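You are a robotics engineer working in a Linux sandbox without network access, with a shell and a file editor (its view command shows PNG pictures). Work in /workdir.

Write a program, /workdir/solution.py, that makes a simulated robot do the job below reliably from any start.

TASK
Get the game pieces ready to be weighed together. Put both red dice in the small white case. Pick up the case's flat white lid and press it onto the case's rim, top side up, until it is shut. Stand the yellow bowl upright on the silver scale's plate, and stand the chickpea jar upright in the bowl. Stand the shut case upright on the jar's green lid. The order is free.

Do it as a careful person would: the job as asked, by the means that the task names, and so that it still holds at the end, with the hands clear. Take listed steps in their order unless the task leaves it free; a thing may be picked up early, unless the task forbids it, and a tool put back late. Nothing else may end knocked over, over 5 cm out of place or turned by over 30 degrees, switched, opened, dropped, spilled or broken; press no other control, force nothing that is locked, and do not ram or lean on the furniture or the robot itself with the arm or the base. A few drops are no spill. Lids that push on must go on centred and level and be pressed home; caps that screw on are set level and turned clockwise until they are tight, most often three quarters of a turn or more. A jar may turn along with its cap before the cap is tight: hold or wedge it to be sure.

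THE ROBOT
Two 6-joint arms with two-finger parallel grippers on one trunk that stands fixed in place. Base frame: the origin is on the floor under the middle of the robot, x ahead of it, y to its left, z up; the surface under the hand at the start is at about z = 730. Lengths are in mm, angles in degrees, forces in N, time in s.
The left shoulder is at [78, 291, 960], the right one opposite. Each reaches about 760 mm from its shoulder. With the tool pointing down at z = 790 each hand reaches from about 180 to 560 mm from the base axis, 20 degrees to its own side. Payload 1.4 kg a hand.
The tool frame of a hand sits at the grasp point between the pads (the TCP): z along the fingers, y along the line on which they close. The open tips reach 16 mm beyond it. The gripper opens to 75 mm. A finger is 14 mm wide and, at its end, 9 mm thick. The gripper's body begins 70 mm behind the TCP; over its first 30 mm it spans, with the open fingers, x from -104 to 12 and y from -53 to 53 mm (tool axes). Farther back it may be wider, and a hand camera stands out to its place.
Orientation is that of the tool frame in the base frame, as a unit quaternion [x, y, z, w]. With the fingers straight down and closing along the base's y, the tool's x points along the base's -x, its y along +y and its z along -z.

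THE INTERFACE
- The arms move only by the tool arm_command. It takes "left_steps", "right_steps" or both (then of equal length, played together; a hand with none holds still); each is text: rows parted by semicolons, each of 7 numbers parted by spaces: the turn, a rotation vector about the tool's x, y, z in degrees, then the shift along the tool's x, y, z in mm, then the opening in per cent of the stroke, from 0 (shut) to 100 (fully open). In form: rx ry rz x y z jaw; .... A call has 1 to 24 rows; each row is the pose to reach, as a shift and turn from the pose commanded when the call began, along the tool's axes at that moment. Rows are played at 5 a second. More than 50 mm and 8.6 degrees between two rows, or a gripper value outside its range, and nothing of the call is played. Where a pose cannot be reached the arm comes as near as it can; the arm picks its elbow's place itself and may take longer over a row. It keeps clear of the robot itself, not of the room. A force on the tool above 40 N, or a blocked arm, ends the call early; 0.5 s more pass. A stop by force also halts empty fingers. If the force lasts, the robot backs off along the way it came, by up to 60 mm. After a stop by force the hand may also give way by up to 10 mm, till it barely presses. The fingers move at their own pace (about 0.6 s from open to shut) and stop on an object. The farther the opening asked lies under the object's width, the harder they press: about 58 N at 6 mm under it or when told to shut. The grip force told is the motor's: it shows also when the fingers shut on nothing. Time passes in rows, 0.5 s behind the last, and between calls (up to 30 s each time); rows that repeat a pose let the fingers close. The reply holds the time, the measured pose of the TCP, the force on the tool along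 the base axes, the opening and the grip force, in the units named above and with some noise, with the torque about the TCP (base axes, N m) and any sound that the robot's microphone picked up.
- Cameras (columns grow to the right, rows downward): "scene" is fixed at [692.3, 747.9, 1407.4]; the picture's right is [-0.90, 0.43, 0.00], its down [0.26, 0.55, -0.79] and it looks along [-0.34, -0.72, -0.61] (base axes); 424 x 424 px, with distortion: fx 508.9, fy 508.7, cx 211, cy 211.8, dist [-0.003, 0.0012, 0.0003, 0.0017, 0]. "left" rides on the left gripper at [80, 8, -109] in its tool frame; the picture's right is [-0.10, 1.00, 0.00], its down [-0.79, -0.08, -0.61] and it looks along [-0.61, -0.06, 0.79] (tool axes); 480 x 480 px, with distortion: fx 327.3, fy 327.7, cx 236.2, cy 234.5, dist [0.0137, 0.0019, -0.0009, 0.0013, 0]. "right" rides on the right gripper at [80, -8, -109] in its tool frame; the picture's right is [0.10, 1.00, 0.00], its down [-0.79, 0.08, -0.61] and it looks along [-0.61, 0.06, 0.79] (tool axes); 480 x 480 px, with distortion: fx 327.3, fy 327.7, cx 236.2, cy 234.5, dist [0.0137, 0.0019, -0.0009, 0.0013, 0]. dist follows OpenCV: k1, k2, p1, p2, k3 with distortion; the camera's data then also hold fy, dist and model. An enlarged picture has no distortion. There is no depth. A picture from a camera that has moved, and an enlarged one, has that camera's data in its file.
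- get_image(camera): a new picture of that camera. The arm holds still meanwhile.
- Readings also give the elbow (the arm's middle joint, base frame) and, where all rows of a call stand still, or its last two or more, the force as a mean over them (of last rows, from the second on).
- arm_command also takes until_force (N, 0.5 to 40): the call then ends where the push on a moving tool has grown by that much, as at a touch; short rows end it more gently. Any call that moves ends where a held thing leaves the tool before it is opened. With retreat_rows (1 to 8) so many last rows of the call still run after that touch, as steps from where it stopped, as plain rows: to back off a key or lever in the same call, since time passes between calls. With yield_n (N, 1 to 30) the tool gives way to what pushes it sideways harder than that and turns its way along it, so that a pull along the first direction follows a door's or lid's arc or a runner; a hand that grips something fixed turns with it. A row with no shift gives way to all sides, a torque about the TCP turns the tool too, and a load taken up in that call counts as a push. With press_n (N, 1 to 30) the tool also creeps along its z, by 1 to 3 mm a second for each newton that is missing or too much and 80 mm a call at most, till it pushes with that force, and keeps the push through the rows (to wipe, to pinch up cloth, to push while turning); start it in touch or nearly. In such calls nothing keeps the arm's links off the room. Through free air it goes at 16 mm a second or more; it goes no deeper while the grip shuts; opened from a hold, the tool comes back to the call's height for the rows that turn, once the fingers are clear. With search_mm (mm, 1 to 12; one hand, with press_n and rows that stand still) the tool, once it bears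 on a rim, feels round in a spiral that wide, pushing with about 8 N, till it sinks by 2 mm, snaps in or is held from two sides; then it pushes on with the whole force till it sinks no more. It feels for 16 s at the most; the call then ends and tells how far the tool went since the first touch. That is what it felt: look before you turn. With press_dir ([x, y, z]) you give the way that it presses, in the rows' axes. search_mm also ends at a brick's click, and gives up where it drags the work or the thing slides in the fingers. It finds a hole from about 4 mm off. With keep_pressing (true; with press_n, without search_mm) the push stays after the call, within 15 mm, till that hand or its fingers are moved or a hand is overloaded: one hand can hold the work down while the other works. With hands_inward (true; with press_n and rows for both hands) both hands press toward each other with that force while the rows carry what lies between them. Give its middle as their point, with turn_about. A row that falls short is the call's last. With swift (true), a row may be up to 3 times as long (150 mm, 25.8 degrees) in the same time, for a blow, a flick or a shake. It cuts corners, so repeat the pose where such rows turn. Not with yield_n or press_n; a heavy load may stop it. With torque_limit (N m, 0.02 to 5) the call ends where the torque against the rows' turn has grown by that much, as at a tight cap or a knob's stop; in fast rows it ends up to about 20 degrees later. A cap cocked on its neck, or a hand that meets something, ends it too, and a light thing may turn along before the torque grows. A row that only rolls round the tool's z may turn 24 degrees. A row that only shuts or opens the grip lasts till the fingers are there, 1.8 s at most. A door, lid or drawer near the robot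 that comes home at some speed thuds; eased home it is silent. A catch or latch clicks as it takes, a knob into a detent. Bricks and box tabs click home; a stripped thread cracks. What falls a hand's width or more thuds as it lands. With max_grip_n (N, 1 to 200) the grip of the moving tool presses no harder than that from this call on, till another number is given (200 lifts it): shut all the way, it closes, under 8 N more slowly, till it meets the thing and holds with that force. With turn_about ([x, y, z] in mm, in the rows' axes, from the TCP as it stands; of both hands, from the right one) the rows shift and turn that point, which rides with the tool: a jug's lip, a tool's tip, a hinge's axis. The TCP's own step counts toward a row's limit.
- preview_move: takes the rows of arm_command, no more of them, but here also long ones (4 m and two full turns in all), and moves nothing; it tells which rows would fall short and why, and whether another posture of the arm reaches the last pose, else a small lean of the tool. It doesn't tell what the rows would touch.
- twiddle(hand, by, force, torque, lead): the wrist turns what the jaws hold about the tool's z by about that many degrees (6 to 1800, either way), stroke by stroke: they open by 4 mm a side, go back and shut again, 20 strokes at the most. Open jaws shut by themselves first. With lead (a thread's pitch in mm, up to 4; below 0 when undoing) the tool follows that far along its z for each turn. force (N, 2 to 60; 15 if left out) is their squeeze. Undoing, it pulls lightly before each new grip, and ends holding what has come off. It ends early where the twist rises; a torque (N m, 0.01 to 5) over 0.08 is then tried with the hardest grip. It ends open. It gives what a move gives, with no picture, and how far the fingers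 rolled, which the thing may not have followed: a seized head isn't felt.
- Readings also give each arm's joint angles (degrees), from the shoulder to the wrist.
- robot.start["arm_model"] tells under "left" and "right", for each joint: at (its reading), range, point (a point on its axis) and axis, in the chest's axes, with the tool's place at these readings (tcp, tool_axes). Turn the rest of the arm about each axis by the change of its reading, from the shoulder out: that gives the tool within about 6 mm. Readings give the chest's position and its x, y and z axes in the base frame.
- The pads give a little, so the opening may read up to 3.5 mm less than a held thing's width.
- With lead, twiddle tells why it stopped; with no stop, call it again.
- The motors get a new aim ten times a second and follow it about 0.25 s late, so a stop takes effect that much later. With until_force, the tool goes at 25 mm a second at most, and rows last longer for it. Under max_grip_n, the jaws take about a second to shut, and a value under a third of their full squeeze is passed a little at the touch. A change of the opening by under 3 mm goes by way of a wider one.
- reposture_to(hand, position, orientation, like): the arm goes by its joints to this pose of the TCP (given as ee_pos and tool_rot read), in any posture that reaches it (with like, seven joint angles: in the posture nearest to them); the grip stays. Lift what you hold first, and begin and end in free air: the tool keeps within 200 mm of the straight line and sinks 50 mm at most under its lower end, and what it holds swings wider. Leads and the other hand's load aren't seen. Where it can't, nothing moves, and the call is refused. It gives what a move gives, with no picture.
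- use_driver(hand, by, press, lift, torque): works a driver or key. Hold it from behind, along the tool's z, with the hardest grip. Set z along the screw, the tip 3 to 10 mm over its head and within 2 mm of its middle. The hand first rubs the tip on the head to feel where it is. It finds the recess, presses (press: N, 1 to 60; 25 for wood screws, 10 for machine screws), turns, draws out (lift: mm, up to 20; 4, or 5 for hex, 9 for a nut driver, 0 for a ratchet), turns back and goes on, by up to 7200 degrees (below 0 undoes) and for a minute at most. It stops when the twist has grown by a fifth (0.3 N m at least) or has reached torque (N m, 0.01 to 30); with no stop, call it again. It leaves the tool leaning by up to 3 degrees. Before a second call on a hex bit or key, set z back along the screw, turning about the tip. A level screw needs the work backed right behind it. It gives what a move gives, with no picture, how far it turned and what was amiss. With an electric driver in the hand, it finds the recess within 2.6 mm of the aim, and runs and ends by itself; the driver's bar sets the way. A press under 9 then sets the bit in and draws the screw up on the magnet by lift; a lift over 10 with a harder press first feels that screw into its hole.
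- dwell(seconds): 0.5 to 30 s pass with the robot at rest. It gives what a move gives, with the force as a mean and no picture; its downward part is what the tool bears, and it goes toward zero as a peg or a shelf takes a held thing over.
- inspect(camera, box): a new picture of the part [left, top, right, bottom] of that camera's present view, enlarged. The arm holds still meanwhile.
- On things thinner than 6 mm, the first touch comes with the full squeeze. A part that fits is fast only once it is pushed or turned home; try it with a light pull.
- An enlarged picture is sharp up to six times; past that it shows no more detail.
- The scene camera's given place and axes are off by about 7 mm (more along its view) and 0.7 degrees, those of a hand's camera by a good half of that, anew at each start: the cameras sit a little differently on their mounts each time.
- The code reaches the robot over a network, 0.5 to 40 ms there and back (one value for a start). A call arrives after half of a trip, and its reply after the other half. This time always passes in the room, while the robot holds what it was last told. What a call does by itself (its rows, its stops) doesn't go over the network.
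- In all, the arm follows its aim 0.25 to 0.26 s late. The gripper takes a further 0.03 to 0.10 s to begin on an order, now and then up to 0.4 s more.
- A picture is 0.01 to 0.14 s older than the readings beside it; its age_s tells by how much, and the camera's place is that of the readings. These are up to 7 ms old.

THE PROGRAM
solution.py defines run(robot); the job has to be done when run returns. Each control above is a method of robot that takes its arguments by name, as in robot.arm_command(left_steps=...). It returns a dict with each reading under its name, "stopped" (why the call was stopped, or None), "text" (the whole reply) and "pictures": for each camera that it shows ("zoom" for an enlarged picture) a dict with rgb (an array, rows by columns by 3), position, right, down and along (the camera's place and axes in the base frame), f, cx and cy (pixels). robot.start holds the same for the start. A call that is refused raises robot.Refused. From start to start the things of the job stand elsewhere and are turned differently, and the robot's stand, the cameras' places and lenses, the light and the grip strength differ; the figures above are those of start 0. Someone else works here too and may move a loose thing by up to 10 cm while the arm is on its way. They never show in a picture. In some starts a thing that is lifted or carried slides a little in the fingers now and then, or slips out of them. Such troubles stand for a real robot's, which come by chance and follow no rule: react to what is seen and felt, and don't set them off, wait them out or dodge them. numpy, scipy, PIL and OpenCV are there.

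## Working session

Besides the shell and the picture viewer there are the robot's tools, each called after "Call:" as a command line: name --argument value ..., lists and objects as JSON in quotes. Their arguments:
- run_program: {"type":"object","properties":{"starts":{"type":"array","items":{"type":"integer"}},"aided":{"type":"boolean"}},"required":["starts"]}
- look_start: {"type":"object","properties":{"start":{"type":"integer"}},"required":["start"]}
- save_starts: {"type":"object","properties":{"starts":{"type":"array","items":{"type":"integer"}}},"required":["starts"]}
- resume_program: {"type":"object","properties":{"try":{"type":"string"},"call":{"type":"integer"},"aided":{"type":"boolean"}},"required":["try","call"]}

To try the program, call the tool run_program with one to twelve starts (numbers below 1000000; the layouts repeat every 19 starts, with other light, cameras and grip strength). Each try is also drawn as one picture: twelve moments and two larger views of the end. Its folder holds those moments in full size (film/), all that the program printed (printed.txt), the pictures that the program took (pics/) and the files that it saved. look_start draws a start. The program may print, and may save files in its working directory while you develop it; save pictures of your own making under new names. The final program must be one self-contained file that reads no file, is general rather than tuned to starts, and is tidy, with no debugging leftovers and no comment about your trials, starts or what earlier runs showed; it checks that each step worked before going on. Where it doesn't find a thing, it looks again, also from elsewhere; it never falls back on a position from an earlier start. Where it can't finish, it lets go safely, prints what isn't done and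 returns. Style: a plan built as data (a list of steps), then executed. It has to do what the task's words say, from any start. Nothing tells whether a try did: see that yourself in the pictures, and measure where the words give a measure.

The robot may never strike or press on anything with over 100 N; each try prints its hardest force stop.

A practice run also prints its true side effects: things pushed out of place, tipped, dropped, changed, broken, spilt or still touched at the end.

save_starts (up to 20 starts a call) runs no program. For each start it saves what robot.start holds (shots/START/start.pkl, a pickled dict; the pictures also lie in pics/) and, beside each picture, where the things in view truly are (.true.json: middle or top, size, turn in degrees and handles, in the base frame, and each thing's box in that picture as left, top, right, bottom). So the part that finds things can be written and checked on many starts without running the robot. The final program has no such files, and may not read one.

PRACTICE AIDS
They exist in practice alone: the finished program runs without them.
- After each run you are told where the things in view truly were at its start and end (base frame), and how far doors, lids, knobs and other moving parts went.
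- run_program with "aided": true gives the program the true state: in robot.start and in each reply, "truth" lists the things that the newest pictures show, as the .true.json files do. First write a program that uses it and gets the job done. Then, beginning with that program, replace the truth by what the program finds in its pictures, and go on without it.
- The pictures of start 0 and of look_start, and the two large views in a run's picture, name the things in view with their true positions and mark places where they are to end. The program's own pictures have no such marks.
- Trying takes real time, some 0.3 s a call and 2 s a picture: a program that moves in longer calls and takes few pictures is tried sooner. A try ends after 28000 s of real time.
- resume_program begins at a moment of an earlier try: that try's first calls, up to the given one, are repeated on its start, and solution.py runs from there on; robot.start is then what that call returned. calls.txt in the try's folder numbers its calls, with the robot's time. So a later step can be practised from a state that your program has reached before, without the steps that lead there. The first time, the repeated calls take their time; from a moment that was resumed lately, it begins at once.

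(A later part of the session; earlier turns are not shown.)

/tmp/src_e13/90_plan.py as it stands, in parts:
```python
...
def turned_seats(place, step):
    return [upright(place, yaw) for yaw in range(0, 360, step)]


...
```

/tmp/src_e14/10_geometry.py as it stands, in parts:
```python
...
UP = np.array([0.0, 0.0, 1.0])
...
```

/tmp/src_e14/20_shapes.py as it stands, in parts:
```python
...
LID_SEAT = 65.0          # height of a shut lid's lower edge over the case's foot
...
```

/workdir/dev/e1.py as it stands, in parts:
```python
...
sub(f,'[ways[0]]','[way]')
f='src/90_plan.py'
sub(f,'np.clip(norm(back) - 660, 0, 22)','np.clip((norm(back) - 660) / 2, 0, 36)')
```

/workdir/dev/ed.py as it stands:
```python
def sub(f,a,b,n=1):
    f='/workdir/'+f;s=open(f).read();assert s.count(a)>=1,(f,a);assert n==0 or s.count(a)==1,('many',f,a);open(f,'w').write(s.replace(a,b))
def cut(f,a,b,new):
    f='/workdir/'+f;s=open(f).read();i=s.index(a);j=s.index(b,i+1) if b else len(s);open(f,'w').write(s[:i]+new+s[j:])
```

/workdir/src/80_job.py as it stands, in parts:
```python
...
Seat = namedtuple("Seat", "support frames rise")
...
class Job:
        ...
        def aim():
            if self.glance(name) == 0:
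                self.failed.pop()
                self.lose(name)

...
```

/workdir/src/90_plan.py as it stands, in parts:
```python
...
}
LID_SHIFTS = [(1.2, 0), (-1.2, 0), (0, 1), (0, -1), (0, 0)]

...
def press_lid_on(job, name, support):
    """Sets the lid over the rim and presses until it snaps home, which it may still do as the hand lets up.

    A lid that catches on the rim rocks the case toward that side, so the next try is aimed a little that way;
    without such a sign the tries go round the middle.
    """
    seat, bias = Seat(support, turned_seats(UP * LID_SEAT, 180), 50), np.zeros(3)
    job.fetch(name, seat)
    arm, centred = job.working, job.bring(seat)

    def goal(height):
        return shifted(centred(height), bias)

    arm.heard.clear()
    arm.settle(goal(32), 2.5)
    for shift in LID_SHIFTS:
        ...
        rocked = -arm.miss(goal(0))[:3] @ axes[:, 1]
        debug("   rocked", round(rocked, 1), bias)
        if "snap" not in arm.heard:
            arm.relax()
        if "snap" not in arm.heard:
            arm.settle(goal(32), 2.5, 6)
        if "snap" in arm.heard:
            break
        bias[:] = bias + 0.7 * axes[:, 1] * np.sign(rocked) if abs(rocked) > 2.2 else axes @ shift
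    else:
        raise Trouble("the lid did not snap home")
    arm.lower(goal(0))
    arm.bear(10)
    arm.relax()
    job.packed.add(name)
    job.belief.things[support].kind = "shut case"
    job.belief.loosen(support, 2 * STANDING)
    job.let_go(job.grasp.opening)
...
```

```bash
cd /workdir && cat src/60_arm.py src/75_grips.py; cat dev/t_lidstat.py; cat dev/build.py
```

```text
# ---------------------------------------------------------------- moving an arm

FULL_OPENING = 75.0
SLANT = tool_pose([0, 0, 0], 0, 60)[:3, :3]
CLEAR_HEIGHT, SHOULDER_RADIUS = 1000.0, 105.0
RAISED_CHANGES = sorted(itertools.product([30, 60, *range(0, -200, -15)], [0, 10, 20, 30, 45]),
                        key=lambda change: abs(change[0]) + 8 * change[1])
SOUNDS = ("snap",)
BEARING = 4.0            # N upward on the tool that friction alone does not give


class Trouble(Exception):
    """A move, a grip or a look did not go as planned."""


class Blocked(Trouble):
    """A step can't be done as things stand now."""


class Missing(Blocked):
    """A thing is to be seen from nowhere."""


class Room:
    """The table, the robot's beam and the things as obstacles for one hand and what it holds."""

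    def __init__(self, belief, opening, load=None, skip=()):
        self.points, self.margins = hand_skin(opening)
        if load is not None:
            shape, frame = load
            carried = apply(frame, np.vstack([edge.points[::3] for edge in shape.edges]))
            self.points = np.vstack([self.points, carried])
            self.margins = np.r_[self.margins, np.zeros(len(carried))]
        self.things = [(inverse(belief.pose(name)), thing.shape) for name, thing in belief.things.items()
                       if thing.frame is not None and not thing.holder and name not in skip]

    def clearance(self, points, margins):
        """How far some points keep from the things, beyond their margins."""
        least, margins = np.inf, np.broadcast_to(margins, len(points))
        for view, shape in self.things:
            local = apply(view, points)
            near = (np.hypot(local[:, 0], local[:, 1]) < shape.radius + 45) & (local[:, 2] < shape.height + 45)
            if near.any():
                for planes in shape.hulls:
                    outside = (local[near] @ planes[:, :3].T + planes[:, 3]).max(1)
                    least = min(least, (outside - margins[near]).min())
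        return least

    def gap(self, hand, slack=0.0):
        """The least gap left at this pose of the hand; the table's and the beam's count for `slack` more."""
        points = apply(hand, self.points)
        return min((points[:, 2] - TABLE - self.margins).min() + slack, beam_gap(points) + slack,
                   self.clearance(points, self.margins))


class Arm:
    """Brings one tool to true poses. `aim` is the pose last commanded, in the motors' own terms."""

    def __init__(self, robot, belief, side):
        self.robot, self.belief, self.side, self.chain = robot, belief, side, belief.chains[side]
        self.aim, self.opening, self.force = belief.readings[side], FULL_OPENING, np.zeros(3)
        self.load, self.heard = None, []

    def pose(self):
        return self.belief.pose(self.side)

    def width(self):
        return self.belief.openings[self.side]

    def holds(self, width):
        return abs(self.width() - width) < 5 and self.width() > 1.0

    def room(self, skip=()):
        load = None
        if self.load:
            load = self.belief.things[self.load].shape, inverse(self.pose()) @ self.belief.pose(self.load)
        return Room(self.belief, self.width(), load, skip)

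    def polar(self, frame):
        """A pose as reach, bearing, height, yaw off the bearing, and lean."""
        offset = frame[:3, 3] - self.chain.points[0]
        bearing, yaw = heading(offset), heading(frame[:3, 1]) - 90
        lean = unturn(turn(-UP * yaw) @ frame[:3, :3] @ SLANT.T)
        return np.r_[np.hypot(*offset[:2]), bearing, frame[2, 3], wrapped(yaw - bearing), lean]

    def framed(self, polar):
        reach, bearing, height, yaw = polar[:4]
        place = self.chain.points[0] + turn(UP * bearing) @ [reach, 0, 0]
        return pose(turn(UP * (bearing + yaw)) @ turn(polar[4:]) @ SLANT, [place[0], place[1], height])

    def leant(self, frame, angle):
        """The pose made less steep in the plane of the arm."""
        return nudged(frame, np.r_[0, 0, 0, turn(UP * heading(frame[:3, 3] - self.chain.points[0])) @ [0, -angle, 0]])

    def allows(self, joints, bend):
        """Whether the robot takes these angles with the elbow bent by so many degrees, and other margins alike."""
        if joints is None or not bend < joints[2] < 160 or self.chain.room(joints) < bend / 4:
            return False
        outline = apply(self.chain.pose(joints), HAND_OUTLINE)
        shoulder_gap = np.linalg.norm(outline - self.chain.points[0], axis=1).min() - SHOULDER_RADIUS
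        return min(beam_gap(outline) - BEAM_MARGIN, shoulder_gap) > bend / 4

    def reaches(self, frame, bend=28):
        """Whether the tool gets to a true pose."""
        joints = self.chain.solve(shifted(frame, -self.belief.footings[self.side][:3] @ self.belief.state))
        return joints is not None and self.allows(joints - self.belief.part((self.side, "offset")), bend)

    def eased(self, aim):
        """An aim made just so much less steep as the wrist's range and a safely bent elbow demand.

        Near a straight elbow the joints' friction reads as a large force on the tool.
        """
        for angle in np.r_[np.arange(0, 4, 0.25), np.arange(4, 30, 0.75)]:
            joints = self.chain.solve(self.leant(aim, angle))
            if joints is not None and joints[2] > max(32 - 2 * angle, 24) and joints[3] < self.chain.range[3, 1] - 1:
                return self.leant(aim, angle)
        return aim

    def awkwardness(self, frame):
        reach, _, _, yaw = self.polar(frame)[:4]
        return (yaw / 22) ** 2 + (max(0, reach - 420) / 40) ** 2 / 2 + (max(0, 260 - reach) / 30) ** 2

    def can_place(self, frame, rise, room, bend):
        above = shifted(frame, UP * rise * bend / 36)
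        return self.reaches(frame, bend) and self.reaches(above, bend) and room.gap(frame, 10) > 5

    def between(self, start, end, step):
        """Poses from one to another that swing round the shoulder and keep a carried thing level."""
        first, last = self.polar(start), self.polar(end)
        change = last - first
        length = norm([change[0], np.radians(change[1]) * max(first[0], last[0]), change[2]])
        angle = abs(change[1] + change[3]) + norm(change[4:])
        count = int(max(length / step, angle / min(7.5, step / 4))) + 1
        return [self.framed(first + change * k / count) for k in range(1, count + 1)]

    def play(self, aims):
        way = [self.aim]
        for aim in aims:
            last, twist = way[-1], twist_between(way[-1], self.eased(aim))
            count = int(norm(twist[3:]) / 8) + 1
            way += [nudged(last, twist * k / count) for k in range(1, count + 1)]
        for first in range(1, len(way), 24):
            part = way[first:first + 24]
            steps = [inverse(self.aim) @ aim for aim in part]
            rows = [(*unturn(step[:3, :3]), *step[:3, 3], 100 * self.opening / FULL_OPENING) for step in steps]
            text = ";".join(" ".join(f"{value:.2f}" for value in row) for row in rows)
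            reply = self.robot.arm_command(**{self.side + "_steps": text})
            self.belief.read(reply)
            self.aim, self.force = part[-1], np.array(reply[self.side + "_ft_force"])
            self.heard += [sound for sound in SOUNDS if sound in str(reply.get("heard"))]
            debug.heard(reply)
            if reply["stopped"] or "out of reach" in reply["text"]:
                self.aim = self.belief.readings[self.side]
                raise Trouble(reply["stopped"] or "a pose is out of reach")

    def nudge(self, twist, step=8, rests=1):
        count = int(max(norm(twist[:3]) / step, norm(twist[3:]) / min(7.5, step / 2))) + 1
        aims = [nudged(self.aim, twist * k / count) for k in range(1, count + 1)]
        self.play(aims + aims[-1:] * rests)

    def miss(self, goal):
        """The twist by which the reading has to change for the tool to be at a true pose."""
        return twist_between(self.belief.readings[self.side], self.belief.reading_for(self.side, goal))

    def borne(self, gap):
        """Whether something bears the tool; far above where it should, that takes a clearer force."""
        return self.force[2] > BEARING * (2 if gap > 8 else 1)

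    def settle(self, goal, tolerance, step=8):
        """Corrects the aim until the tool rests within some mm of a pose; tells whether it does."""
        gain = 1.0
        for _ in range(9):
            miss = self.miss(goal)
            if norm(miss[:3] * [1, 1, 0.7]) < tolerance and norm(miss[3:]) < 0.4 + 0.4 * tolerance:
                return True
            if miss[2] < 0 and self.borne(-miss[2]):
                return False
            self.nudge(miss * gain, step)
            gain = 0.8
        return False

    def grip(self, opening):
        rows = 2 + int(abs(opening - self.width()) / 25)
        self.opening = opening
        self.play([self.aim] * rows)

    def free(self, corners, room, lane):
        """Whether a way through true poses keeps 20 mm clear; for a lane at each end, nearly as clear as that end."""
        ends = [(end[:3, 3], room.gap(end) - 3) for end in (self.pose(), corners[-1])]
        stops = [self.belief.readings[self.side]] + [self.belief.reading_for(self.side, corner) for corner in corners]
        for start, end in zip(stops, stops[1:]):
            for aim in map(self.eased, self.between(start, end, 25)):
                joints = self.chain.solve(aim, stretch=True)
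                frame = self.belief.hand_at(self.side, aim, joints)[0]
                wanted = min(20, *(gap + max(0, norm(frame[:3, 3] - place) - lane) / 5 for place, gap in ends))
                if room.gap(frame) < wanted or norm((aim - stops[0])[:3, 3]) > 30 and not self.allows(joints, 3):
                    return False
        return True

    def route(self, goal, room):
        """Corner poses of a free way to a pose: straight there, or else over the obstacles and round the beam."""
        start = self.pose()
        heights = [None, *np.arange(max(start[2, 3], goal[2, 3]), 1130, 25)]
        for lane, wide, height in itertools.product((0, 90), (False, True), heights):
            first, last = ([self.off_beam(end)] if wide else [] for end in (start, goal))
            over = [] if height is None else [self.raised(end, height) for end in first + last or (start, goal)]
            corners = first + over + last + [goal]
            if self.free(corners, room, lane):
                return corners
        raise Blocked("there is no free way")

    def off_beam(self, frame):
        """The pose moved ahead so far that the hand can rise past the beam."""
        column = np.vstack([apply(frame, HAND_OUTLINE) + UP * height for height in (0, 40, 80)])
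        ahead = next((ahead for ahead in range(0, 80, 10) if beam_gap(column + [ahead, 0, 0]) > 35), 80)
        return shifted(frame, [ahead, 0, 0])

    def raised(self, frame, height):
        """The pose at another height, drawn in, put out or less steep as far as the arm demands."""
        polar = self.polar(frame)
        polar[2] = height
        for reach, angle in RAISED_CHANGES:
            result = self.leant(self.framed(polar + reach * np.eye(7)[0]), angle)
            if self.reaches(result, 32):
                return result
        return self.framed(polar)

    def follow(self, corners):
        """Passes through true poses in free air, keeping the lead that makes up for a load's weight."""
        lead = twist_between(self.belief.readings[self.side], self.aim) * (self.belief.payloads[self.side] > 0.1)
        aims = [self.aim]
        for corner in corners:
            aim = nudged(self.belief.reading_for(self.side, corner), lead)
            aims += self.between(aims[-1], aim, 28 if self.load else 45)
        self.play(aims[1:] + aims[-1:] * 2)

    def travel(self, goal):
        self.follow(self.route(goal, self.room()))

    def lower(self, goal):
        """Creeps down to a pose, correcting sideways, until it is there or something stops it."""
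        gaps = [-self.miss(goal)[2]]
        while gaps[-1] > 0.7 and not self.borne(gaps[-1]) and len(gaps) < 25:
            if len(gaps) > 3 and gaps[-1] < 8 and gaps[-4] - gaps[-1] < 1.2:
                break
            step = 0.6 * self.miss(goal)
            step[2] = -np.clip(0.4 * gaps[-1], 2.5, 10)
            self.nudge(step, 4)
            gaps.append(-self.miss(goal)[2])
        debug("   lower", len(gaps), self.miss(goal), self.force)

    def bear(self, force, sound=None):
        """Presses straight down, harder and harder, up to a force or until a sound is heard."""
        start = self.belief.readings[self.side][2, 3]
        for _ in range(int(force / 2) + 6):
            if self.force[2] > force or sound in self.heard or self.belief.readings[self.side][2, 3] < start - 12:
                break
            aimed, lead = self.chain.solve(self.aim, True), self.chain.give(self.belief.joints[self.side], -2 * UP)
            self.nudge(twist_between(self.chain.pose(aimed), self.chain.pose(aimed + lead)), 5)
        debug("   bear", _, round(start - self.belief.readings[self.side][2, 3], 1), self.force, self.heard)

    def relax(self):
        """Aims at the pose that the tool has, so that it springs nowhere when the fingers move."""
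        self.nudge(twist_between(self.aim, self.belief.readings[self.side]), 10, 2)

    def lift_off(self):
        """Raises the fingertips just clear of what they touch."""
        self.relax()
        level = self.belief.readings[self.side]
        for _ in range(10):
            miss = twist_between(self.belief.readings[self.side], level)
            if miss[2] < -0.7:
                return
            self.nudge(np.r_[0.6 * miss[:2], 2.5, 0.6 * miss[3:]])

    def rise(self):
        """Goes straight up over all that stands on the table."""
        start = self.off_beam(self.pose())
        if start[2, 3] < CLEAR_HEIGHT - 20:
            self.follow([start] + [self.raised(start, z) for z in np.linspace(start[2, 3], CLEAR_HEIGHT, 4)[1:]])
# ---------------------------------------------------------------- grips

# frame: the tool in the thing's axes; way: the direction of the approach in tool axes; depth: how
# far the tips pass the thing's top; width: what the shut fingers should read.
Grasp = namedtuple("Grasp", "frame way depth opening width cost")
PAD = np.array([-2.0, 0.0, 10.0])


def level_grasps(height, clearance, sides, pitches, spare, depth):
    """Grips with the fingers closing level; `sides` lists each azimuth with the width across it."""
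    result = []
    for azimuth, width, cost in sides:
        for pitch in pitches:
            frame = tool_pose([0, 0, 0], azimuth, pitch)
            frame = shifted(frame, UP * height - apply(frame, PAD))
            frame = shifted(frame, UP * max(0, clearance - apply(frame, FINGER[0])[:, 2].min()))
            result.append(Grasp(frame, UP, depth, min(width + spare, FULL_OPENING), width, cost + abs(90 - pitch) / 2))
    return result


def rim_grasps():
    """Grips on the bowl's wall, one finger inside, leaning along the rim by various angles."""
    result = []
    for azimuth in range(0, 360, 15):
        for flip in (0, 180):
            for lean in (0, 15, 30, 42, 50, 56):
                wall = pose(turn([-17, 0, 0]) @ turn([0, 0, flip]), [0, 63.0, 41.0])
                slope = tool_pose([0, 0, 0], 0, 90 - lean)
                frame = upright([0, 0, 0], azimuth) @ wall @ shifted(slope, -apply(slope, PAD))
                result.append(Grasp(frame, -slope[2, :3], 24, 42, 4, lean / 2))
    return result


STEEP, ANY_PITCH = (120, 110, 100, 90, 82, 74, 66, 58, 50), (110, 100, 90, 80, 70, 60, 50, 42, 35, 29, 23, 18)
LID_SIDES = [(0, 39, 0), (180, 39, 0), (90, 55, 8), (270, 55, 8)]
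GRASPS = {
    "die": level_grasps(8, 5.5, [(a, 16, abs(wrapped(a, 90))) for a in range(0, 360, 15)], STEEP, 24, 15),
    "lid": level_grasps(4, 0.5, LID_SIDES, STEEP, 22, 10),
    "bowl": rim_grasps(),
    "jar": level_grasps(104, 0, [(a, 57, 0) for a in range(0, 360, 15)], ANY_PITCH, 30, 38),
    "shut case": level_grasps(58, 0, LID_SIDES, ANY_PITCH[:-2], 24, 38) + level_grasps(68, 0, LID_SIDES, [23], 24, 38),
}
LYING_GRASPS = [grasp._replace(frame=inverse(LYING) @ shifted(grasp.frame, [103 - JAR_HEIGHT / 2, 0, 0]))
                for grasp in level_grasps(JAR_RADIUS, 0, [(0, 57, 0)], (130, 120, 110, 90, 75, 60, 45), 30, 45)
                + level_grasps(JAR_RADIUS, 0, [(180, 57, 0)], (90, 75, 60, 45), 30, 45)]


def backed(frame, way, distance):
    return frame @ pose(None, -distance * np.asarray(way))
import re,glob,numpy as np,sys
rows=[]
for f in sorted(glob.glob('/workdir/runs/02[0236-9]_*/debug.txt')+glob.glob('/workdir/runs/03*/debug.txt')):
    t=open(f).read()
    if 'press the lid' not in t:continue
    t=t[t.index('press the lid'):];t=t[:t.index('stand the')] if 'stand the' in t else t
    m=re.search(r'TRUTH case \[(.*?)\] yaw (\S+) tilt \S+ err \[(.*?)\] \| lid \[(.*?)\] yaw (\S+) tilt (\S+) err \[(.*?)\]',t)
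    if not m:continue
    head=t[:m.start()];side,pol=re.findall(r'pick lid (\w+) \[(.*?)\]',head)[-1];w=float(re.findall(r'width (\S+)',head)[-1])
    c=np.array(eval('['+m[1]+']'));e=np.array(m[7].split(),float)-np.array(m[3].split(),float)
    az=np.radians(float(m[2])+(90 if w>50 else 0));d=np.array([np.cos(az),np.sin(az)]);d*=np.sign(d@(c[:2]-[60,300 if side=='left' else -300]))
    q=re.findall(r'lid[+-](\d\.\d+)',head)[-1]
    rows.append((w>50,f.split('/')[-2],60+float(pol.split()[5]),round(e[:2]@d,1),round(e[0]*-d[1]+e[1]*d[0],1),round(e[2],1),q,re.findall(r'rocked (\S+)',t)))
for r in sorted(rows):print(*r)
import glob,sys,re
# usage: build.py [extra.py]  -> dev build with logging; build.py final -> plain
src='\n\n'.join(open(f).read().strip('\n')+'\n' for f in sorted(glob.glob('/workdir/src/*.py')))
if sys.argv[1:]==['final']:
    src=re.sub(r'(?m)^ *debug[(.].*\n','',src)
else:
    src+='\n\n'+open('/workdir/dev/rec.py').read()+open('/workdir/dev/dbg.py').read()+'\nnp.set_printoptions(precision=1,suppress=True,linewidth=170)\n'
    for f in sys.argv[1:]: src+='\n'+open(f).read()
    src+='\n_run=run\ndef run(robot):\n    R=Rec(robot);init=Belief.__init__;debug.robot=R\n    def hook(self,*a): init(self,*a);R.belief=self\n    Belief.__init__=hook\n    _run(R)\n'
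open('/workdir/solution.py','w').write(src)
```

```bash
cd /workdir && python3 dev/t_lidstat.py; ls runs | tail -20; grep -n -A60 'press the lid' runs/026*113*/debug.txt | cut -c1-220 | grep -E 'rocked|TRUTH|bear|trouble' | head -50
```

```text
False 020_start47 82.0 1.5 0.8 -0.7 0.87 ['0.3']
False 020_start48 90.0 0.9 0.2 0.3 0.73 ['0.4']
False 020_start50 82.0 -1.0 1.0 0.0 0.78 ['0.2']
False 020_start55 90.0 1.9 0.5 -0.5 0.71 ['-0.3']
False 020_start57 82.0 -1.1 0.1 -0.9 0.82 ['0.3']
False 020_start58 90.0 2.3 0.2 -0.6 0.78 ['1.2']
False 022_start1 90.0 0.5 0.1 -0.1 0.78 ['0.8']
False 022_start12 82.0 0.7 1.1 -0.1 0.80 ['0.5']
False 022_start14 58.0 0.3 0.8 0.2 0.75 ['-0.1']
False 022_start8 90.0 -1.3 -0.2 -0.2 0.70 ['0.4']
False 022_start9 82.0 2.0 -0.6 -1.3 0.90 ['0.2']
False 023_start14 58.0 0.2 0.8 -0.4 0.70 ['4.5', '0.1']
False 023_start5 82.0 0.5 -1.4 1.0 0.72 ['-0.5']
False 023_start7 74.0 1.1 1.3 0.3 0.74 ['-0.1']
False 026_start112 90.0 -1.2 0.2 -1.0 0.75 ['0.3']
False 026_start114 82.0 0.5 0.2 -1.7 0.76 ['0.2']
False 026_start115 90.0 -0.5 1.4 0.6 0.79 ['1.3']
True 020_start40 90.0 0.2 -0.8 -1.7 0.78 ['-1.7']
True 020_start44 90.0 -0.7 0.7 -0.9 0.79 ['-0.5']
True 020_start51 74.0 1.4 0.9 -0.5 0.64 ['-0.1']
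True 020_start53 82.0 -0.3 -0.5 -2.0 0.72 ['1.5']
True 020_start56 66.0 0.3 -0.1 0.1 0.62 ['1.1']
True 020_start60 82.0 1.6 -0.4 0.9 0.81 ['-4.9', '-0.3']
True 022_start16 90.0 -1.1 -0.7 3.9 0.70 ['6.5', '5.8', '0.6']
True 022_start2 90.0 0.0 -2.6 0.1 0.77 ['-0.7']
True 022_start3 82.0 1.5 2.0 -3.0 0.73 ['-1.4']
True 022_start4 82.0 0.0 0.0 -2.0 0.60 ['-0.0']
True 023_start3 82.0 3.0 -0.4 -0.8 0.55 ['0.7', '-1.2']
True 023_start4 82.0 0.5 0.3 -1.0 0.62 ['-0.4']
True 026_start113 66.0 4.5 -0.9 -1.6 0.56 ['-1.8', '-8.1', '-1.5', '-2.9', '-9.0', '-5.2', '-1.5', '-5.5', '-2.5']
True 026_start116 90.0 1.2 -0.7 -0.6 0.78 ['-1.0']
True 026_start117 82.0 1.0 -1.3 0.0 0.62 ['-0.2']
024_start4
024_start7
025_start100
025_start101
025_start102
025_start103
025_start104
025_start105
025_start106
025_start107
025_start108
025_start109
025_start110
025_start111
026_start112
026_start113
026_start114
026_start115
026_start116
026_start117
74-   TRUTH lid [590, 124, 735] yaw -135 tilt 0 err [-0.9  2.7 -0. ]
75-   bear 2 0.4 [-4.2  1.7  5.5] []
80-   TRUTH lid [590, 124, 769] yaw -135 tilt 0 err [-1.9  3.3  0.4]
88-   TRUTH case [418, -2, 765] yaw 14 tilt 0 err [-1.4  3.1  0.3] | lid [418, 2, 820] yaw -167 tilt 0 err [-1.2 -1.5 -1.3]
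90-   bear 6 1.9 [-0.4  0.7 14.8] []
91-   TRUTH lid [420, -1, 805] yaw -166 tilt 1 err [-2.3  0.4 -3.8] | case [419, -3, 765] yaw 15 tilt 1 err [-2.4  4.1  0.3]
92-   rocked -1.8 [0. 0. 0.]
98-   TRUTH case [419, -3, 765] yaw 15 tilt 0 err [-2.   3.2  0.3] | lid [421, -1, 823] yaw -167 tilt 1 err [-1.4  0.3 -2.3]
100-   bear 7 4.0 [ 0.7 -0.9 15.3] []
101-   TRUTH lid [423, -10, 804] yaw -167 tilt 3 err [-1.2  2.6 -4.6] | case [422, -8, 767] yaw 13 tilt 8 err [-5.   8.2 -1.7]
102-   rocked -8.1 [ 1.2  0.3 -0. ]
108-   TRUTH case [419, -5, 765] yaw 14 tilt 0 err [-1.4  4.4  0.3] | lid [421, -1, 822] yaw -167 tilt 0 err [-1.1 -0.1 -2.4]
110-   bear 6 1.8 [ 1.6 -0.6 15.2] []
111-   TRUTH lid [421, -4, 805] yaw -167 tilt 1 err [-1.1  1.6 -4.1] | case [420, -6, 765] yaw 14 tilt 1 err [-2.4  5.4  0.3]
112-   rocked -1.5 [ 1.3 -0.4 -0. ]
118-   TRUTH case [420, -6, 765] yaw 14 tilt 0 err [-2.1  4.1  0.3] | lid [418, -1, 820] yaw -167 tilt 1 err [-0.6  0.2 -3. ]
120-   bear 6 1.7 [-1.8  0.5 14.1] []
121-   TRUTH lid [422, -5, 805] yaw -167 tilt 1 err [-2.1  1.5 -4.4] | case [420, -7, 765] yaw 14 tilt 1 err [-2.1  5.1  0.3]
122-   rocked -2.9 [-0.2  1.   0. ]
143-   TRUTH case [418, -7, 765] yaw 13 tilt 0 err [-0.2  3.9  0.3] | lid [419, -3, 824] yaw -168 tilt 1 err [-0.7 -0.1 -3.6]
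145-   bear 9 5.5 [ 0.4 -1.  17. ] []
146-   TRUTH lid [421, -10, 803] yaw -168 tilt 5 err [-1.3  1.7 -5.4] | case [420, -11, 767] yaw 13 tilt 6 err [-2.2  7.9 -1.7]
147-   rocked -5.2 [0. 0. 0.]
153-   TRUTH case [417, -8, 765] yaw 12 tilt 0 err [-0.   4.5  0.3] | lid [418, -4, 821] yaw -168 tilt 1 err [-1.1 -0.4 -2.2]
155-   bear 6 2.1 [-2.7  2.1 14.4] []
156-   TRUTH lid [419, -6, 805] yaw -168 tilt 1 err [-1.4  0.3 -4.4] | case [417, -9, 765] yaw 12 tilt 1 err [-0.   5.5  0.3]
157-   rocked -1.5 [ 0.2 -0.7 -0. ]
163-   TRUTH case [417, -9, 765] yaw 12 tilt 0 err [-0.2  5.2  0.3] | lid [416, -5, 820] yaw -169 tilt 1 err [-0.3  0.9 -2.9]
165-   bear 8 3.6 [-0.2  0.2 16.2] []
166-   TRUTH lid [419, -13, 804] yaw -169 tilt 3 err [-0.3  3.6 -4.6] | case [418, -12, 766] yaw 12 tilt 6 err [-1.2  8.2 -0.7]
167-   rocked -5.5 [-1.2 -0.3  0. ]
173-   TRUTH case [417, -9, 765] yaw 10 tilt 0 err [-0.6  4.9  0.3] | lid [415, -7, 820] yaw -170 tilt 1 err [ 0.3  2.  -2. ]
176-   bear 7 6.7 [-2.3  0.5 12.7] ['snap']
177-   TRUTH lid [417, -10, 800] yaw -170 tilt 2 err [-0.8  2.4 -3.9] | case [417, -11, 765] yaw 11 tilt 1 err [-0.6  6.9  0.3]
178-   rocked -2.5 [-1.  -0.9 -0. ]
180-   bear 0 0.0 [-2.3  0.5 12.7] ['snap']
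181-   TRUTH lid [417, -11, 800] yaw -170 tilt 0  | case [417, -11, 765] yaw 12 tilt 0 err [-0.6  6.9  0.3]
189-   TRUTH bowl [580, -249, 758] yaw -112 tilt 0 err [-2.8  2.1  0. ]
192-   TRUTH bowl [571, -252, 788] yaw -120 tilt 3 err [-0.7  1.4 -2.1]
```

```bash
cd /workdir/dev && python3 - <<'E'
from ed import *
f='src/90_plan.py'
sub(f,'LID_SHIFTS = [(1.2, 0), (-1.2, 0), (0, 1), (0, -1), (0, 0)]','LID_SHIFTS = [(0, 0), (1.2, 0), (-1.2, 0), (0, 1.2), (0, -1.2), (2, 0), (-2, 0), (0, 0)]')
sub(f,'''    A lid that catches on the rim rocks the case toward that side, so the next try is aimed a little that way;
    without such a sign the tries go round the middle.
''','''    A lid that catches on the rim rocks the case toward that side, so all further tries are aimed a little that way;
    without a clear sign the tries go round that aim.
''')
sub(f,'''    seat, bias = Seat(support, turned_seats(UP * LID_SEAT, 180), 50), np.zeros(3)
''','''    seat, middle, bias = Seat(support, turned_seats(UP * LID_SEAT, 180), 50), np.zeros(3), np.zeros(3)
''')
sub(f,'''        bias[:] = bias + 0.7 * axes[:, 1] * np.sign(rocked) if abs(rocked) > 2.2 else axes @ shift
''','''        middle += axes[:, 1] * np.clip(rocked / 3, -1.1, 1.1)
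        bias[:] = middle + axes @ shift * (abs(rocked) < 2.2)
''')
E
cd .. && python3 dev/build.py && cp -r src /tmp/src_e15 && cat dev/dg.sh && cat dev/rec.py
```

```text
#!/bin/bash
# dg.sh run [from-regex] [lines]
grep -v "^found\|search .*-0\.[0-9]*/[01]\.[0-9]/-1$" /workdir/runs/$1/debug.txt | awk -v p="${2:-put the}" '$0~p{f=1} f' | cut -c1-175 | head -${3:-70}
import time, pickle, cv2, numpy as np
class Rec:
    """Development wrapper that logs every call."""
    def __init__(s,robot):
        s._r=robot; s.start=robot.start; s.Refused=robot.Refused; s.f=open('log.pkl','wb'); s.note=None; s.count=0; s.t0=time.time()
        s._dump('start',{},robot.start)
    def _dump(s,name,k,r):
        r=dict(r); r['pictures']={c:{**p,'rgb':cv2.imencode('.png',p['rgb'])[1]} for c,p in r.get('pictures',{}).items()}
        B=getattr(s,'belief',None)
        if B is not None and r['pictures']:
            r['belief']=dict(state=B.state,spread=B.spread.astype('f8'),joints=B.joints,readings=B.readings,openings=B.openings,payloads=B.payloads,things={n:(t.kind,t.frame,t.holder) for n,t in B.things.items()})
        pickle.dump((name,k,r,s.note),s.f); s.f.flush()
    def __getattr__(s,name):
        if name=='belief':return None
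        def call(**k):
            if time.time()-s.t0>2400:raise SystemError('dev time limit')
            r=getattr(s._r,name)(**k); s.count+=bool(r['pictures']); s._dump(name,k,r); return r
        return call
def load(path):
    out=[]
    with open(path+'/log.pkl','rb') as f:
        while True:
            try: out.append(pickle.load(f))
            except (EOFError,pickle.UnpicklingError): return out
def pic(p):
    return {**p,'rgb':cv2.imdecode(p['rgb'],1)}
```

Call:
run_program --starts '[118,119,120,121,122,123,124,125,126,127,128,129]'

```text
start 118: the program ran to its end; ended at 371 s after 288 calls; force stops 0; side effects: none; picture: runs/027_start118/film.png
truly, at the start (base frame, mm): dice middle [317.0, -65.0, 738.0], turned 2.0 degrees; small case middle [418.0, -25.0, 765.0], turned 76.0 degrees; dice middle [284.0, -26.0, 738.0], turned -169.0 degrees; bowl middle [448.0, -190.0, 758.0], turned -21.0 degrees; kitchen scale pan top [629.0, -88.0, 748.0], turned -135.0 degrees; chickpea jar middle [664.0, 285.0, 784.0], turned -85.0 degrees; chickpea jar lid middle [664.0, 285.0, 834.0], turned -85.0 degrees; small case lid middle [484.0, 88.0, 735.0], turned -135.0 degrees; kitchen scale tare button middle [517.0, -53.0, 749.0], slid to -0.0 (shut 0.0, open 2.0); kitchen scale middle [617.0, -75.0, 739.0], turned -135.0 degrees
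truly, at the end (base frame, mm): small case middle [630.0, -91.0, 902.0], turned 26.0 degrees; bowl middle [628.0, -87.0, 776.0], turned 45.0 degrees; kitchen scale pan top [629.0, -88.0, 748.0], turned -135.0 degrees; chickpea jar middle [630.0, -90.0, 809.0], turned -120.0 degrees; chickpea jar lid middle [630.0, -90.0, 859.0], turned -120.0 degrees
truly, parts that move: kitchen scale tare button slides from 0 (shut) to 2 (open) mm: -0 at the start, -0 to -0 on the way, -0 at the end
put the first die in the case
  trouble: the die 1 is not where it was
put the first die in the case
put the second die in the case
press the lid onto the case
stand the bowl on the scale
stand the jar in the bowl
stand the case on the jar
the job is done

start 119: the program ran to its end; ended at 413 s after 296 calls; force stops 0; side effects: none; picture: runs/027_start119/film.png
truly, at the start (base frame, mm): dice middle [422.0, -190.0, 738.0], turned 121.0 degrees; small case middle [509.0, -198.0, 765.0], turned 179.0 degrees; dice middle [303.0, -24.0, 738.0], turned 161.0 degrees; bowl middle [627.0, -306.0, 758.0], turned 179.0 degrees; kitchen scale pan top [657.0, -15.0, 748.0], turned -90.0 degrees; chickpea jar middle [525.0, 255.0, 784.0], turned 5.0 degrees; chickpea jar lid middle [525.0, 255.0, 834.0], turned 5.0 degrees; small case lid middle [430.0, 6.0, 735.0], turned -90.0 degrees; kitchen scale tare button middle [553.0, -70.0, 749.0], slid to -0.0 (shut 0.0, open 2.0)
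truly, at the end (base frame, mm): small case middle [661.0, -12.0, 902.0], turned -162.0 degrees; bowl middle [659.0, -12.0, 776.0], turned 165.0 degrees; chickpea jar middle [660.0, -12.0, 809.0], turned -27.0 degrees; chickpea jar lid middle [660.0, -12.0, 859.0], turned -27.0 degrees
truly, parts that move: kitchen scale tare button slides from 0 (shut) to 2 (open) mm: -0 at the start, -0 to -0 on the way, -0 at the end
put the first die in the case
put the second die in the case
press the lid onto the case
stand the bowl on the scale
stand the jar in the bowl
stand the case on the jar
the job is done

start 120: the program ran to its end; ended at 379 s after 297 calls; force stops 0; side effects: none; picture: runs/027_start120/film.png
truly, at the start (base frame, mm): dice middle [190.0, -87.0, 738.0], turned -41.0 degrees; small case middle [389.0, 81.0, 765.0], turned -140.0 degrees; dice middle [399.0, 11.0, 738.0], turned 19.0 degrees; bowl middle [372.0, -329.0, 758.0], turned 151.0 degrees; kitchen scale pan top [598.0, -132.0, 748.0], turned -135.0 degrees; chickpea jar middle [547.0, 154.0, 784.0], turned 177.0 degrees; chickpea jar lid middle [547.0, 154.0, 834.0], turned 177.0 degrees; kitchen scale tare button middle [485.0, -97.0, 749.0], slid to -0.0 (shut 0.0, open 2.0); small case lid middle [452.0, 43.0, 735.0], turned -135.0 degrees; kitchen scale middle [585.0, -119.0, 739.0], turned -135.0 degrees
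truly, at the end (base frame, mm): small case middle [601.0, -127.0, 902.0], turned -167.0 degrees; bowl middle [596.0, -131.0, 776.0], turned 142.0 degrees; chickpea jar middle [599.0, -128.0, 809.0], turned 150.0 degrees; chickpea jar lid middle [599.0, -128.0, 859.0], turned 150.0 degrees
truly, parts that move: kitchen scale tare button slides from 0 (shut) to 2 (open) mm: -0 at the start, -0 to -0 on the way, -0 at the end
put the first die in the case
put the second die in the case
press the lid onto the case
stand the bowl on the scale
stand the jar in the bowl
stand the case on the jar
the job is done

start 121: the program ran to its end; ended at 429 s after 336 calls; force stops 0; side effects: none; picture: runs/027_start121/film.png
truly, at the start (base frame, mm): dice middle [215.0, -120.0, 738.0], turned -105.0 degrees; small case middle [346.0, -30.0, 765.0], turned 20.0 degrees; dice middle [373.0, 45.0, 738.0], turned -160.0 degrees; bowl middle [383.0, -261.0, 758.0], turned 111.0 degrees; kitchen scale pan top [567.0, -102.0, 748.0], turned -135.0 degrees; chickpea jar middle [632.0, 83.0, 784.0], turned -111.0 degrees; chickpea jar lid middle [632.0, 83.0, 834.0], turned -111.0 degrees; small case lid middle [421.0, 74.0, 735.0], turned -135.0 degrees; kitchen scale tare button middle [455.0, -67.0, 749.0], slid to -0.0 (shut 0.0, open 2.0); kitchen scale middle [554.0, -89.0, 739.0], turned -135.0 degrees
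truly, at the end (base frame, mm): small case middle [571.0, -99.0, 902.0], turned 27.0 degrees; bowl middle [567.0, -103.0, 776.0], turned 115.0 degrees; chickpea jar middle [570.0, -101.0, 809.0], turned -132.0 degrees; chickpea jar lid middle [570.0, -101.0, 859.0], turned -132.0 degrees
truly, parts that move: kitchen scale tare button slides from 0 (shut) to 2 (open) mm: -0 at the start, -0 to -0 on the way, -0 at the end
put the first die in the case
put the second die in the case
press the lid onto the case
stand the bowl on the scale
stand the jar in the bowl
  trouble: stopped in row 5 (left hand): the held thing left the tool; the commanded pose is now the measured one
stand the jar in the bowl
stand the case on the jar
the job is done

start 122: the program ran to its end; ended at 305 s after 258 calls; force stops 0; side effects: none; picture: runs/027_start122/film.png
truly, at the start (base frame, mm): dice middle [251.0, -331.0, 738.0], turned 46.0 degrees; small case middle [399.0, -258.0, 765.0], turned 172.0 degrees; dice middle [364.0, -326.0, 738.0], turned -130.0 degrees; bowl middle [284.0, -533.0, 758.0], turned -66.0 degrees; kitchen scale pan top [485.0, -507.0, 748.0], turned -180.0 degrees; chickpea jar middle [678.0, -184.0, 784.0], turned 93.0 degrees; chickpea jar lid middle [678.0, -184.0, 834.0], turned 93.0 degrees; kitchen scale tare button middle [430.0, -403.0, 749.0], slid to -0.0 (shut 0.0, open 2.0); small case lid middle [506.0, -280.0, 735.0], turned -180.0 degrees; kitchen scale middle [485.0, -489.0, 739.0], turned -180.0 degrees
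truly, at the end (base frame, mm): small case middle [489.0, -508.0, 902.0], turned 150.0 degrees; bowl middle [485.0, -506.0, 776.0], turned -43.0 degrees; kitchen scale pan top [485.0, -507.0, 748.0], turned -180.0 degrees; chickpea jar middle [489.0, -507.0, 809.0], turned 51.0 degrees; chickpea jar lid middle [489.0, -507.0, 859.0], turned 51.0 degrees; small case lid middle [488.0, -508.0, 937.0], turned 150.0 degrees; kitchen scale tare button middle [430.0, -403.0, 749.0], slid to -0.0 (shut 0.0, open 2.0); kitchen scale middle [485.0, -489.0, 739.0], turned -180.0 degrees
truly, parts that move: kitchen scale tare button slides from 0 (shut) to 2 (open) mm: -0 at the start, -0 to -0 on the way, -0 at the end
put the first die in the case
put the second die in the case
press the lid onto the case
stand the bowl on the scale
stand the jar in the bowl
stand the case on the jar
the job is done

start 123: the program ran to its end; ended at 318 s after 256 calls; force stops 0; side effects: none; picture: runs/027_start123/film.png
truly, at the start (base frame, mm): dice middle [377.0, -160.0, 738.0], turned -32.0 degrees; small case middle [467.0, -202.0, 765.0], turned -20.0 degrees; dice middle [533.0, -185.0, 738.0], turned -41.0 degrees; bowl middle [188.0, -518.0, 758.0], turned -77.0 degrees; kitchen scale pan top [539.0, -507.0, 748.0], turned -180.0 degrees; chickpea jar middle [716.0, -175.0, 784.0], turned 64.0 degrees; chickpea jar lid middle [716.0, -175.0, 834.0], turned 64.0 degrees; kitchen scale tare button middle [484.0, -403.0, 749.0], slid to -0.0 (shut 0.0, open 2.0); kitchen scale middle [539.0, -489.0, 739.0], turned -180.0 degrees; small case lid middle [560.0, -280.0, 735.0], turned -180.0 degrees
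truly, at the end (base frame, mm): small case middle [542.0, -507.0, 902.0], turned -21.0 degrees; bowl middle [538.0, -506.0, 776.0], turned -32.0 degrees; kitchen scale pan top [539.0, -507.0, 748.0], turned -180.0 degrees; chickpea jar middle [541.0, -506.0, 809.0], turned 24.0 degrees; chickpea jar lid middle [541.0, -506.0, 859.0], turned 24.0 degrees; small case lid middle [542.0, -507.0, 937.0], turned 161.0 degrees; kitchen scale tare button middle [484.0, -403.0, 749.0], slid to -0.0 (shut 0.0, open 2.0); kitchen scale middle [539.0, -489.0, 739.0], turned -180.0 degrees
truly, parts that move: kitchen scale tare button slides from 0 (shut) to 2 (open) mm: -0 at the start, -0 to -0 on the way, -0 at the end
put the first die in the case
put the second die in the case
press the lid onto the case
stand the bowl on the scale
stand the jar in the bowl
stand the case on the jar
the job is done

start 124: the program ran to its end; ended at 361 s after 295 calls; force stops 0; side effects: none; picture: runs/027_start124/film.png
truly, at the start (base frame, mm): dice middle [362.0, -39.0, 738.0], turned -152.0 degrees; small case middle [409.0, -171.0, 765.0], turned 26.0 degrees; dice middle [278.0, -121.0, 738.0], turned -131.0 degrees; bowl middle [649.0, -185.0, 758.0], turned 8.0 degrees; kitchen scale pan top [607.0, 3.0, 748.0], turned -90.0 degrees; chickpea jar middle [472.0, 169.0, 784.0], turned -74.0 degrees; chickpea jar lid middle [472.0, 169.0, 834.0], turned -74.0 degrees; small case lid middle [380.0, 24.0, 735.0], turned -90.0 degrees; kitchen scale tare button middle [503.0, -52.0, 749.0], slid to -0.0 (shut 0.0, open 2.0); kitchen scale middle [589.0, 3.0, 739.0], turned -90.0 degrees
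truly, at the end (base frame, mm): small case middle [600.0, 0.0, 902.0], turned 30.0 degrees; bowl middle [606.0, 3.0, 776.0], turned 14.0 degrees; kitchen scale pan top [607.0, 3.0, 748.0], turned -90.0 degrees; chickpea jar middle [602.0, 4.0, 809.0], turned -82.0 degrees; chickpea jar lid middle [602.0, 4.0, 859.0], turned -82.0 degrees
truly, parts that move: kitchen scale tare button slides from 0 (shut) to 2 (open) mm: -0 at the start, -0 to -0 on the way, -0 at the end
put the first die in the case
put the second die in the case
press the lid onto the case
stand the bowl on the scale
stand the jar in the bowl
stand the case on the jar
the job is done

start 125: the program ran to its end; ended at 317 s after 253 calls; force stops 0; side effects: none; picture: runs/027_start125/film.png
truly, at the start (base frame, mm): dice middle [413.0, -124.0, 738.0], turned 162.0 degrees; small case middle [363.0, -148.0, 765.0], turned -40.0 degrees; dice middle [340.0, -25.0, 738.0], turned -100.0 degrees; bowl middle [415.0, -385.0, 758.0], turned -93.0 degrees; kitchen scale pan top [648.0, -183.0, 748.0], turned -135.0 degrees; chickpea jar middle [473.0, 93.0, 784.0], turned -125.0 degrees; chickpea jar lid middle [473.0, 93.0, 834.0], turned -126.0 degrees; small case lid middle [503.0, -8.0, 735.0], turned -135.0 degrees; kitchen scale tare button middle [536.0, -148.0, 749.0], slid to -0.0 (shut 0.0, open 2.0); kitchen scale middle [636.0, -170.0, 739.0], turned -135.0 degrees
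truly, at the end (base frame, mm): dice middle [659.0, -183.0, 894.0], turned -164.0 degrees; small case middle [660.0, -180.0, 902.0], turned -74.0 degrees; dice middle [654.0, -181.0, 878.0], turned -163.0 degrees; bowl middle [652.0, -180.0, 776.0], turned 6.0 degrees; chickpea jar middle [655.0, -180.0, 809.0], turned -159.0 degrees; chickpea jar lid middle [655.0, -180.0, 859.0], turned -159.0 degrees
truly, parts that move: kitchen scale tare button slides from 0 (shut) to 2 (open) mm: -0 at the start, -0 to -0 on the way, -0 at the end
put the first die in the case
put the second die in the case
press the lid onto the case
stand the bowl on the scale
stand the jar in the bowl
stand the case on the jar
the job is done

start 126: the program ran to its end; ended at 374 s after 293 calls; force stops 0; side effects: none; picture: runs/027_start126/film.png
truly, at the start (base frame, mm): dice middle [380.0, -38.0, 738.0], turned 73.0 degrees; small case middle [351.0, -100.0, 765.0], turned -133.0 degrees; dice middle [320.0, -47.0, 738.0], turned -143.0 degrees; bowl middle [395.0, -247.0, 758.0], turned -40.0 degrees; kitchen scale pan top [569.0, -148.0, 748.0], turned -135.0 degrees; chickpea jar middle [597.0, 224.0, 784.0], turned -114.0 degrees; chickpea jar lid middle [597.0, 224.0, 834.0], turned -114.0 degrees; kitchen scale tare button middle [456.0, -114.0, 749.0], slid to -0.0 (shut 0.0, open 2.0); small case lid middle [423.0, 27.0, 735.0], turned -135.0 degrees; kitchen scale middle [556.0, -136.0, 739.0], turned -135.0 degrees
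truly, at the end (base frame, mm): small case middle [572.0, -154.0, 902.0], turned -165.0 degrees; bowl middle [569.0, -151.0, 776.0], turned -40.0 degrees; kitchen scale pan top [569.0, -148.0, 748.0], turned -135.0 degrees; chickpea jar middle [571.0, -154.0, 809.0], turned -157.0 degrees; chickpea jar lid middle [571.0, -154.0, 859.0], turned -157.0 degrees; small case lid middle [572.0, -154.0, 937.0], turned -165.0 degrees
truly, parts that move: kitchen scale tare button slides from 0 (shut) to 2 (open) mm: -0 at the start, -0 to -0 on the way, -0 at the end
put the first die in the case
put the second die in the case
  trouble: the die 2 is not where it was
put the second die in the case
press the lid onto the case
stand the bowl on the scale
stand the jar in the bowl
stand the case on the jar
the job is done

start 127: the program ran to its end; ended at 479 s after 371 calls; force stops 0; side effects: none; picture: runs/027_start127/film.png
truly, at the start (base frame, mm): dice middle [569.0, 93.0, 738.0], turned -67.0 degrees; small case middle [489.0, 23.0, 765.0], turned -127.0 degrees; dice middle [523.0, 300.0, 738.0], turned 150.0 degrees; bowl middle [390.0, -171.0, 758.0], turned -62.0 degrees; kitchen scale pan top [724.0, 7.0, 748.0], turned -135.0 degrees; chickpea jar middle [742.0, 325.0, 784.0], turned 96.0 degrees; chickpea jar lid middle [742.0, 325.0, 834.0], turned 96.0 degrees; small case lid middle [578.0, 182.0, 735.0], turned -135.0 degrees; kitchen scale tare button middle [612.0, 42.0, 749.0], slid to -0.0 (shut 0.0, open 2.0)
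truly, at the end (base frame, mm): small case middle [699.0, 21.0, 902.0], turned -111.0 degrees; bowl middle [695.0, 17.0, 776.0], turned -47.0 degrees; chickpea jar middle [700.0, 17.0, 809.0], turned 72.0 degrees; chickpea jar lid middle [699.0, 17.0, 859.0], turned 72.0 degrees
truly, parts that move: kitchen scale tare button slides from 0 (shut) to 2 (open) mm: -0 at the start, -0 to -0 on the way, -0 at the end
put the first die in the case
put the second die in the case
press the lid onto the case
  trouble: the lid can't get there as it is held
press the lid onto the case
stand the bowl on the scale
stand the jar in the bowl
stand the case on the jar
the job is done

start 128: the program ran to its end; ended at 379 s after 294 calls; force stops 0; side effects: none; picture: runs/027_start128/film.png
truly, at the start (base frame, mm): dice middle [472.0, -109.0, 738.0], turned -103.0 degrees; small case middle [417.0, 17.0, 765.0], turned 37.0 degrees; dice middle [394.0, 77.0, 738.0], turned -127.0 degrees; bowl middle [453.0, -311.0, 758.0], turned 130.0 degrees; kitchen scale pan top [712.0, -176.0, 748.0], turned -135.0 degrees; chickpea jar middle [626.0, 121.0, 784.0], turned 90.0 degrees; chickpea jar lid middle [626.0, 121.0, 834.0], turned 90.0 degrees; kitchen scale tare button middle [600.0, -141.0, 749.0], slid to -0.0 (shut 0.0, open 2.0); small case lid middle [566.0, -1.0, 735.0], turned -135.0 degrees
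truly, at the end (base frame, mm): dice middle [722.0, -170.0, 894.0], turned -105.0 degrees; small case middle [721.0, -170.0, 902.0], turned 9.0 degrees; bowl middle [717.0, -174.0, 776.0], turned -176.0 degrees; kitchen scale pan top [712.0, -176.0, 748.0], turned -135.0 degrees; chickpea jar middle [720.0, -172.0, 809.0], turned 60.0 degrees; chickpea jar lid middle [720.0, -172.0, 859.0], turned 60.0 degrees
truly, parts that move: kitchen scale tare button slides from 0 (shut) to 2 (open) mm: -0 at the start, -0 to -0 on the way, -0 at the end
put the first die in the case
put the second die in the case
press the lid onto the case
stand the bowl on the scale
stand the jar in the bowl
stand the case on the jar
the job is done

start 129: the program ran to its end; ended at 526 s after 406 calls; force stops 0; side effects: none; picture: runs/027_start129/film.png
truly, at the start (base frame, mm): dice middle [379.0, 20.0, 738.0], turned -128.0 degrees; small case middle [402.0, -32.0, 765.0], turned -120.0 degrees; dice middle [477.0, 54.0, 738.0], turned 9.0 degrees; bowl middle [472.0, -193.0, 758.0], turned -79.0 degrees; kitchen scale pan top [690.0, -27.0, 748.0], turned -135.0 degrees; chickpea jar middle [551.0, 292.0, 784.0], turned -26.0 degrees; chickpea jar lid middle [551.0, 292.0, 834.0], turned -26.0 degrees; small case lid middle [544.0, 149.0, 735.0], turned -135.0 degrees; kitchen scale tare button middle [578.0, 8.0, 749.0], slid to -0.0 (shut 0.0, open 2.0)
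truly, at the end (base frame, mm): small case middle [401.0, -29.0, 765.0], turned -119.0 degrees; bowl middle [679.0, -32.0, 776.0], turned -89.0 degrees; kitchen scale pan top [690.0, -27.0, 748.0], turned -135.0 degrees; chickpea jar middle [681.0, -32.0, 809.0], turned -51.0 degrees; chickpea jar lid middle [681.0, -32.0, 859.0], turned -51.0 degrees
truly, parts that move: kitchen scale tare button slides from 0 (shut) to 2 (open) mm: -0 at the start, -0 to -0 on the way, -0 at the end
put the first die in the case
put the second die in the case
press the lid onto the case
stand the bowl on the scale
stand the jar in the bowl
stand the case on the jar
  trouble: the case did not come down where it should
stand the case on the jar
  trouble: the case stands badly on the jar
stand the case on the jar
  trouble: the case is not where it was
stand the case on the jar
  trouble: no grip takes the case to the jar
stand the case on the jar
  trouble: the case is not where it was
stand the case on the jar
  trouble: the case is not where it was
not done: stand the case on the jar
```

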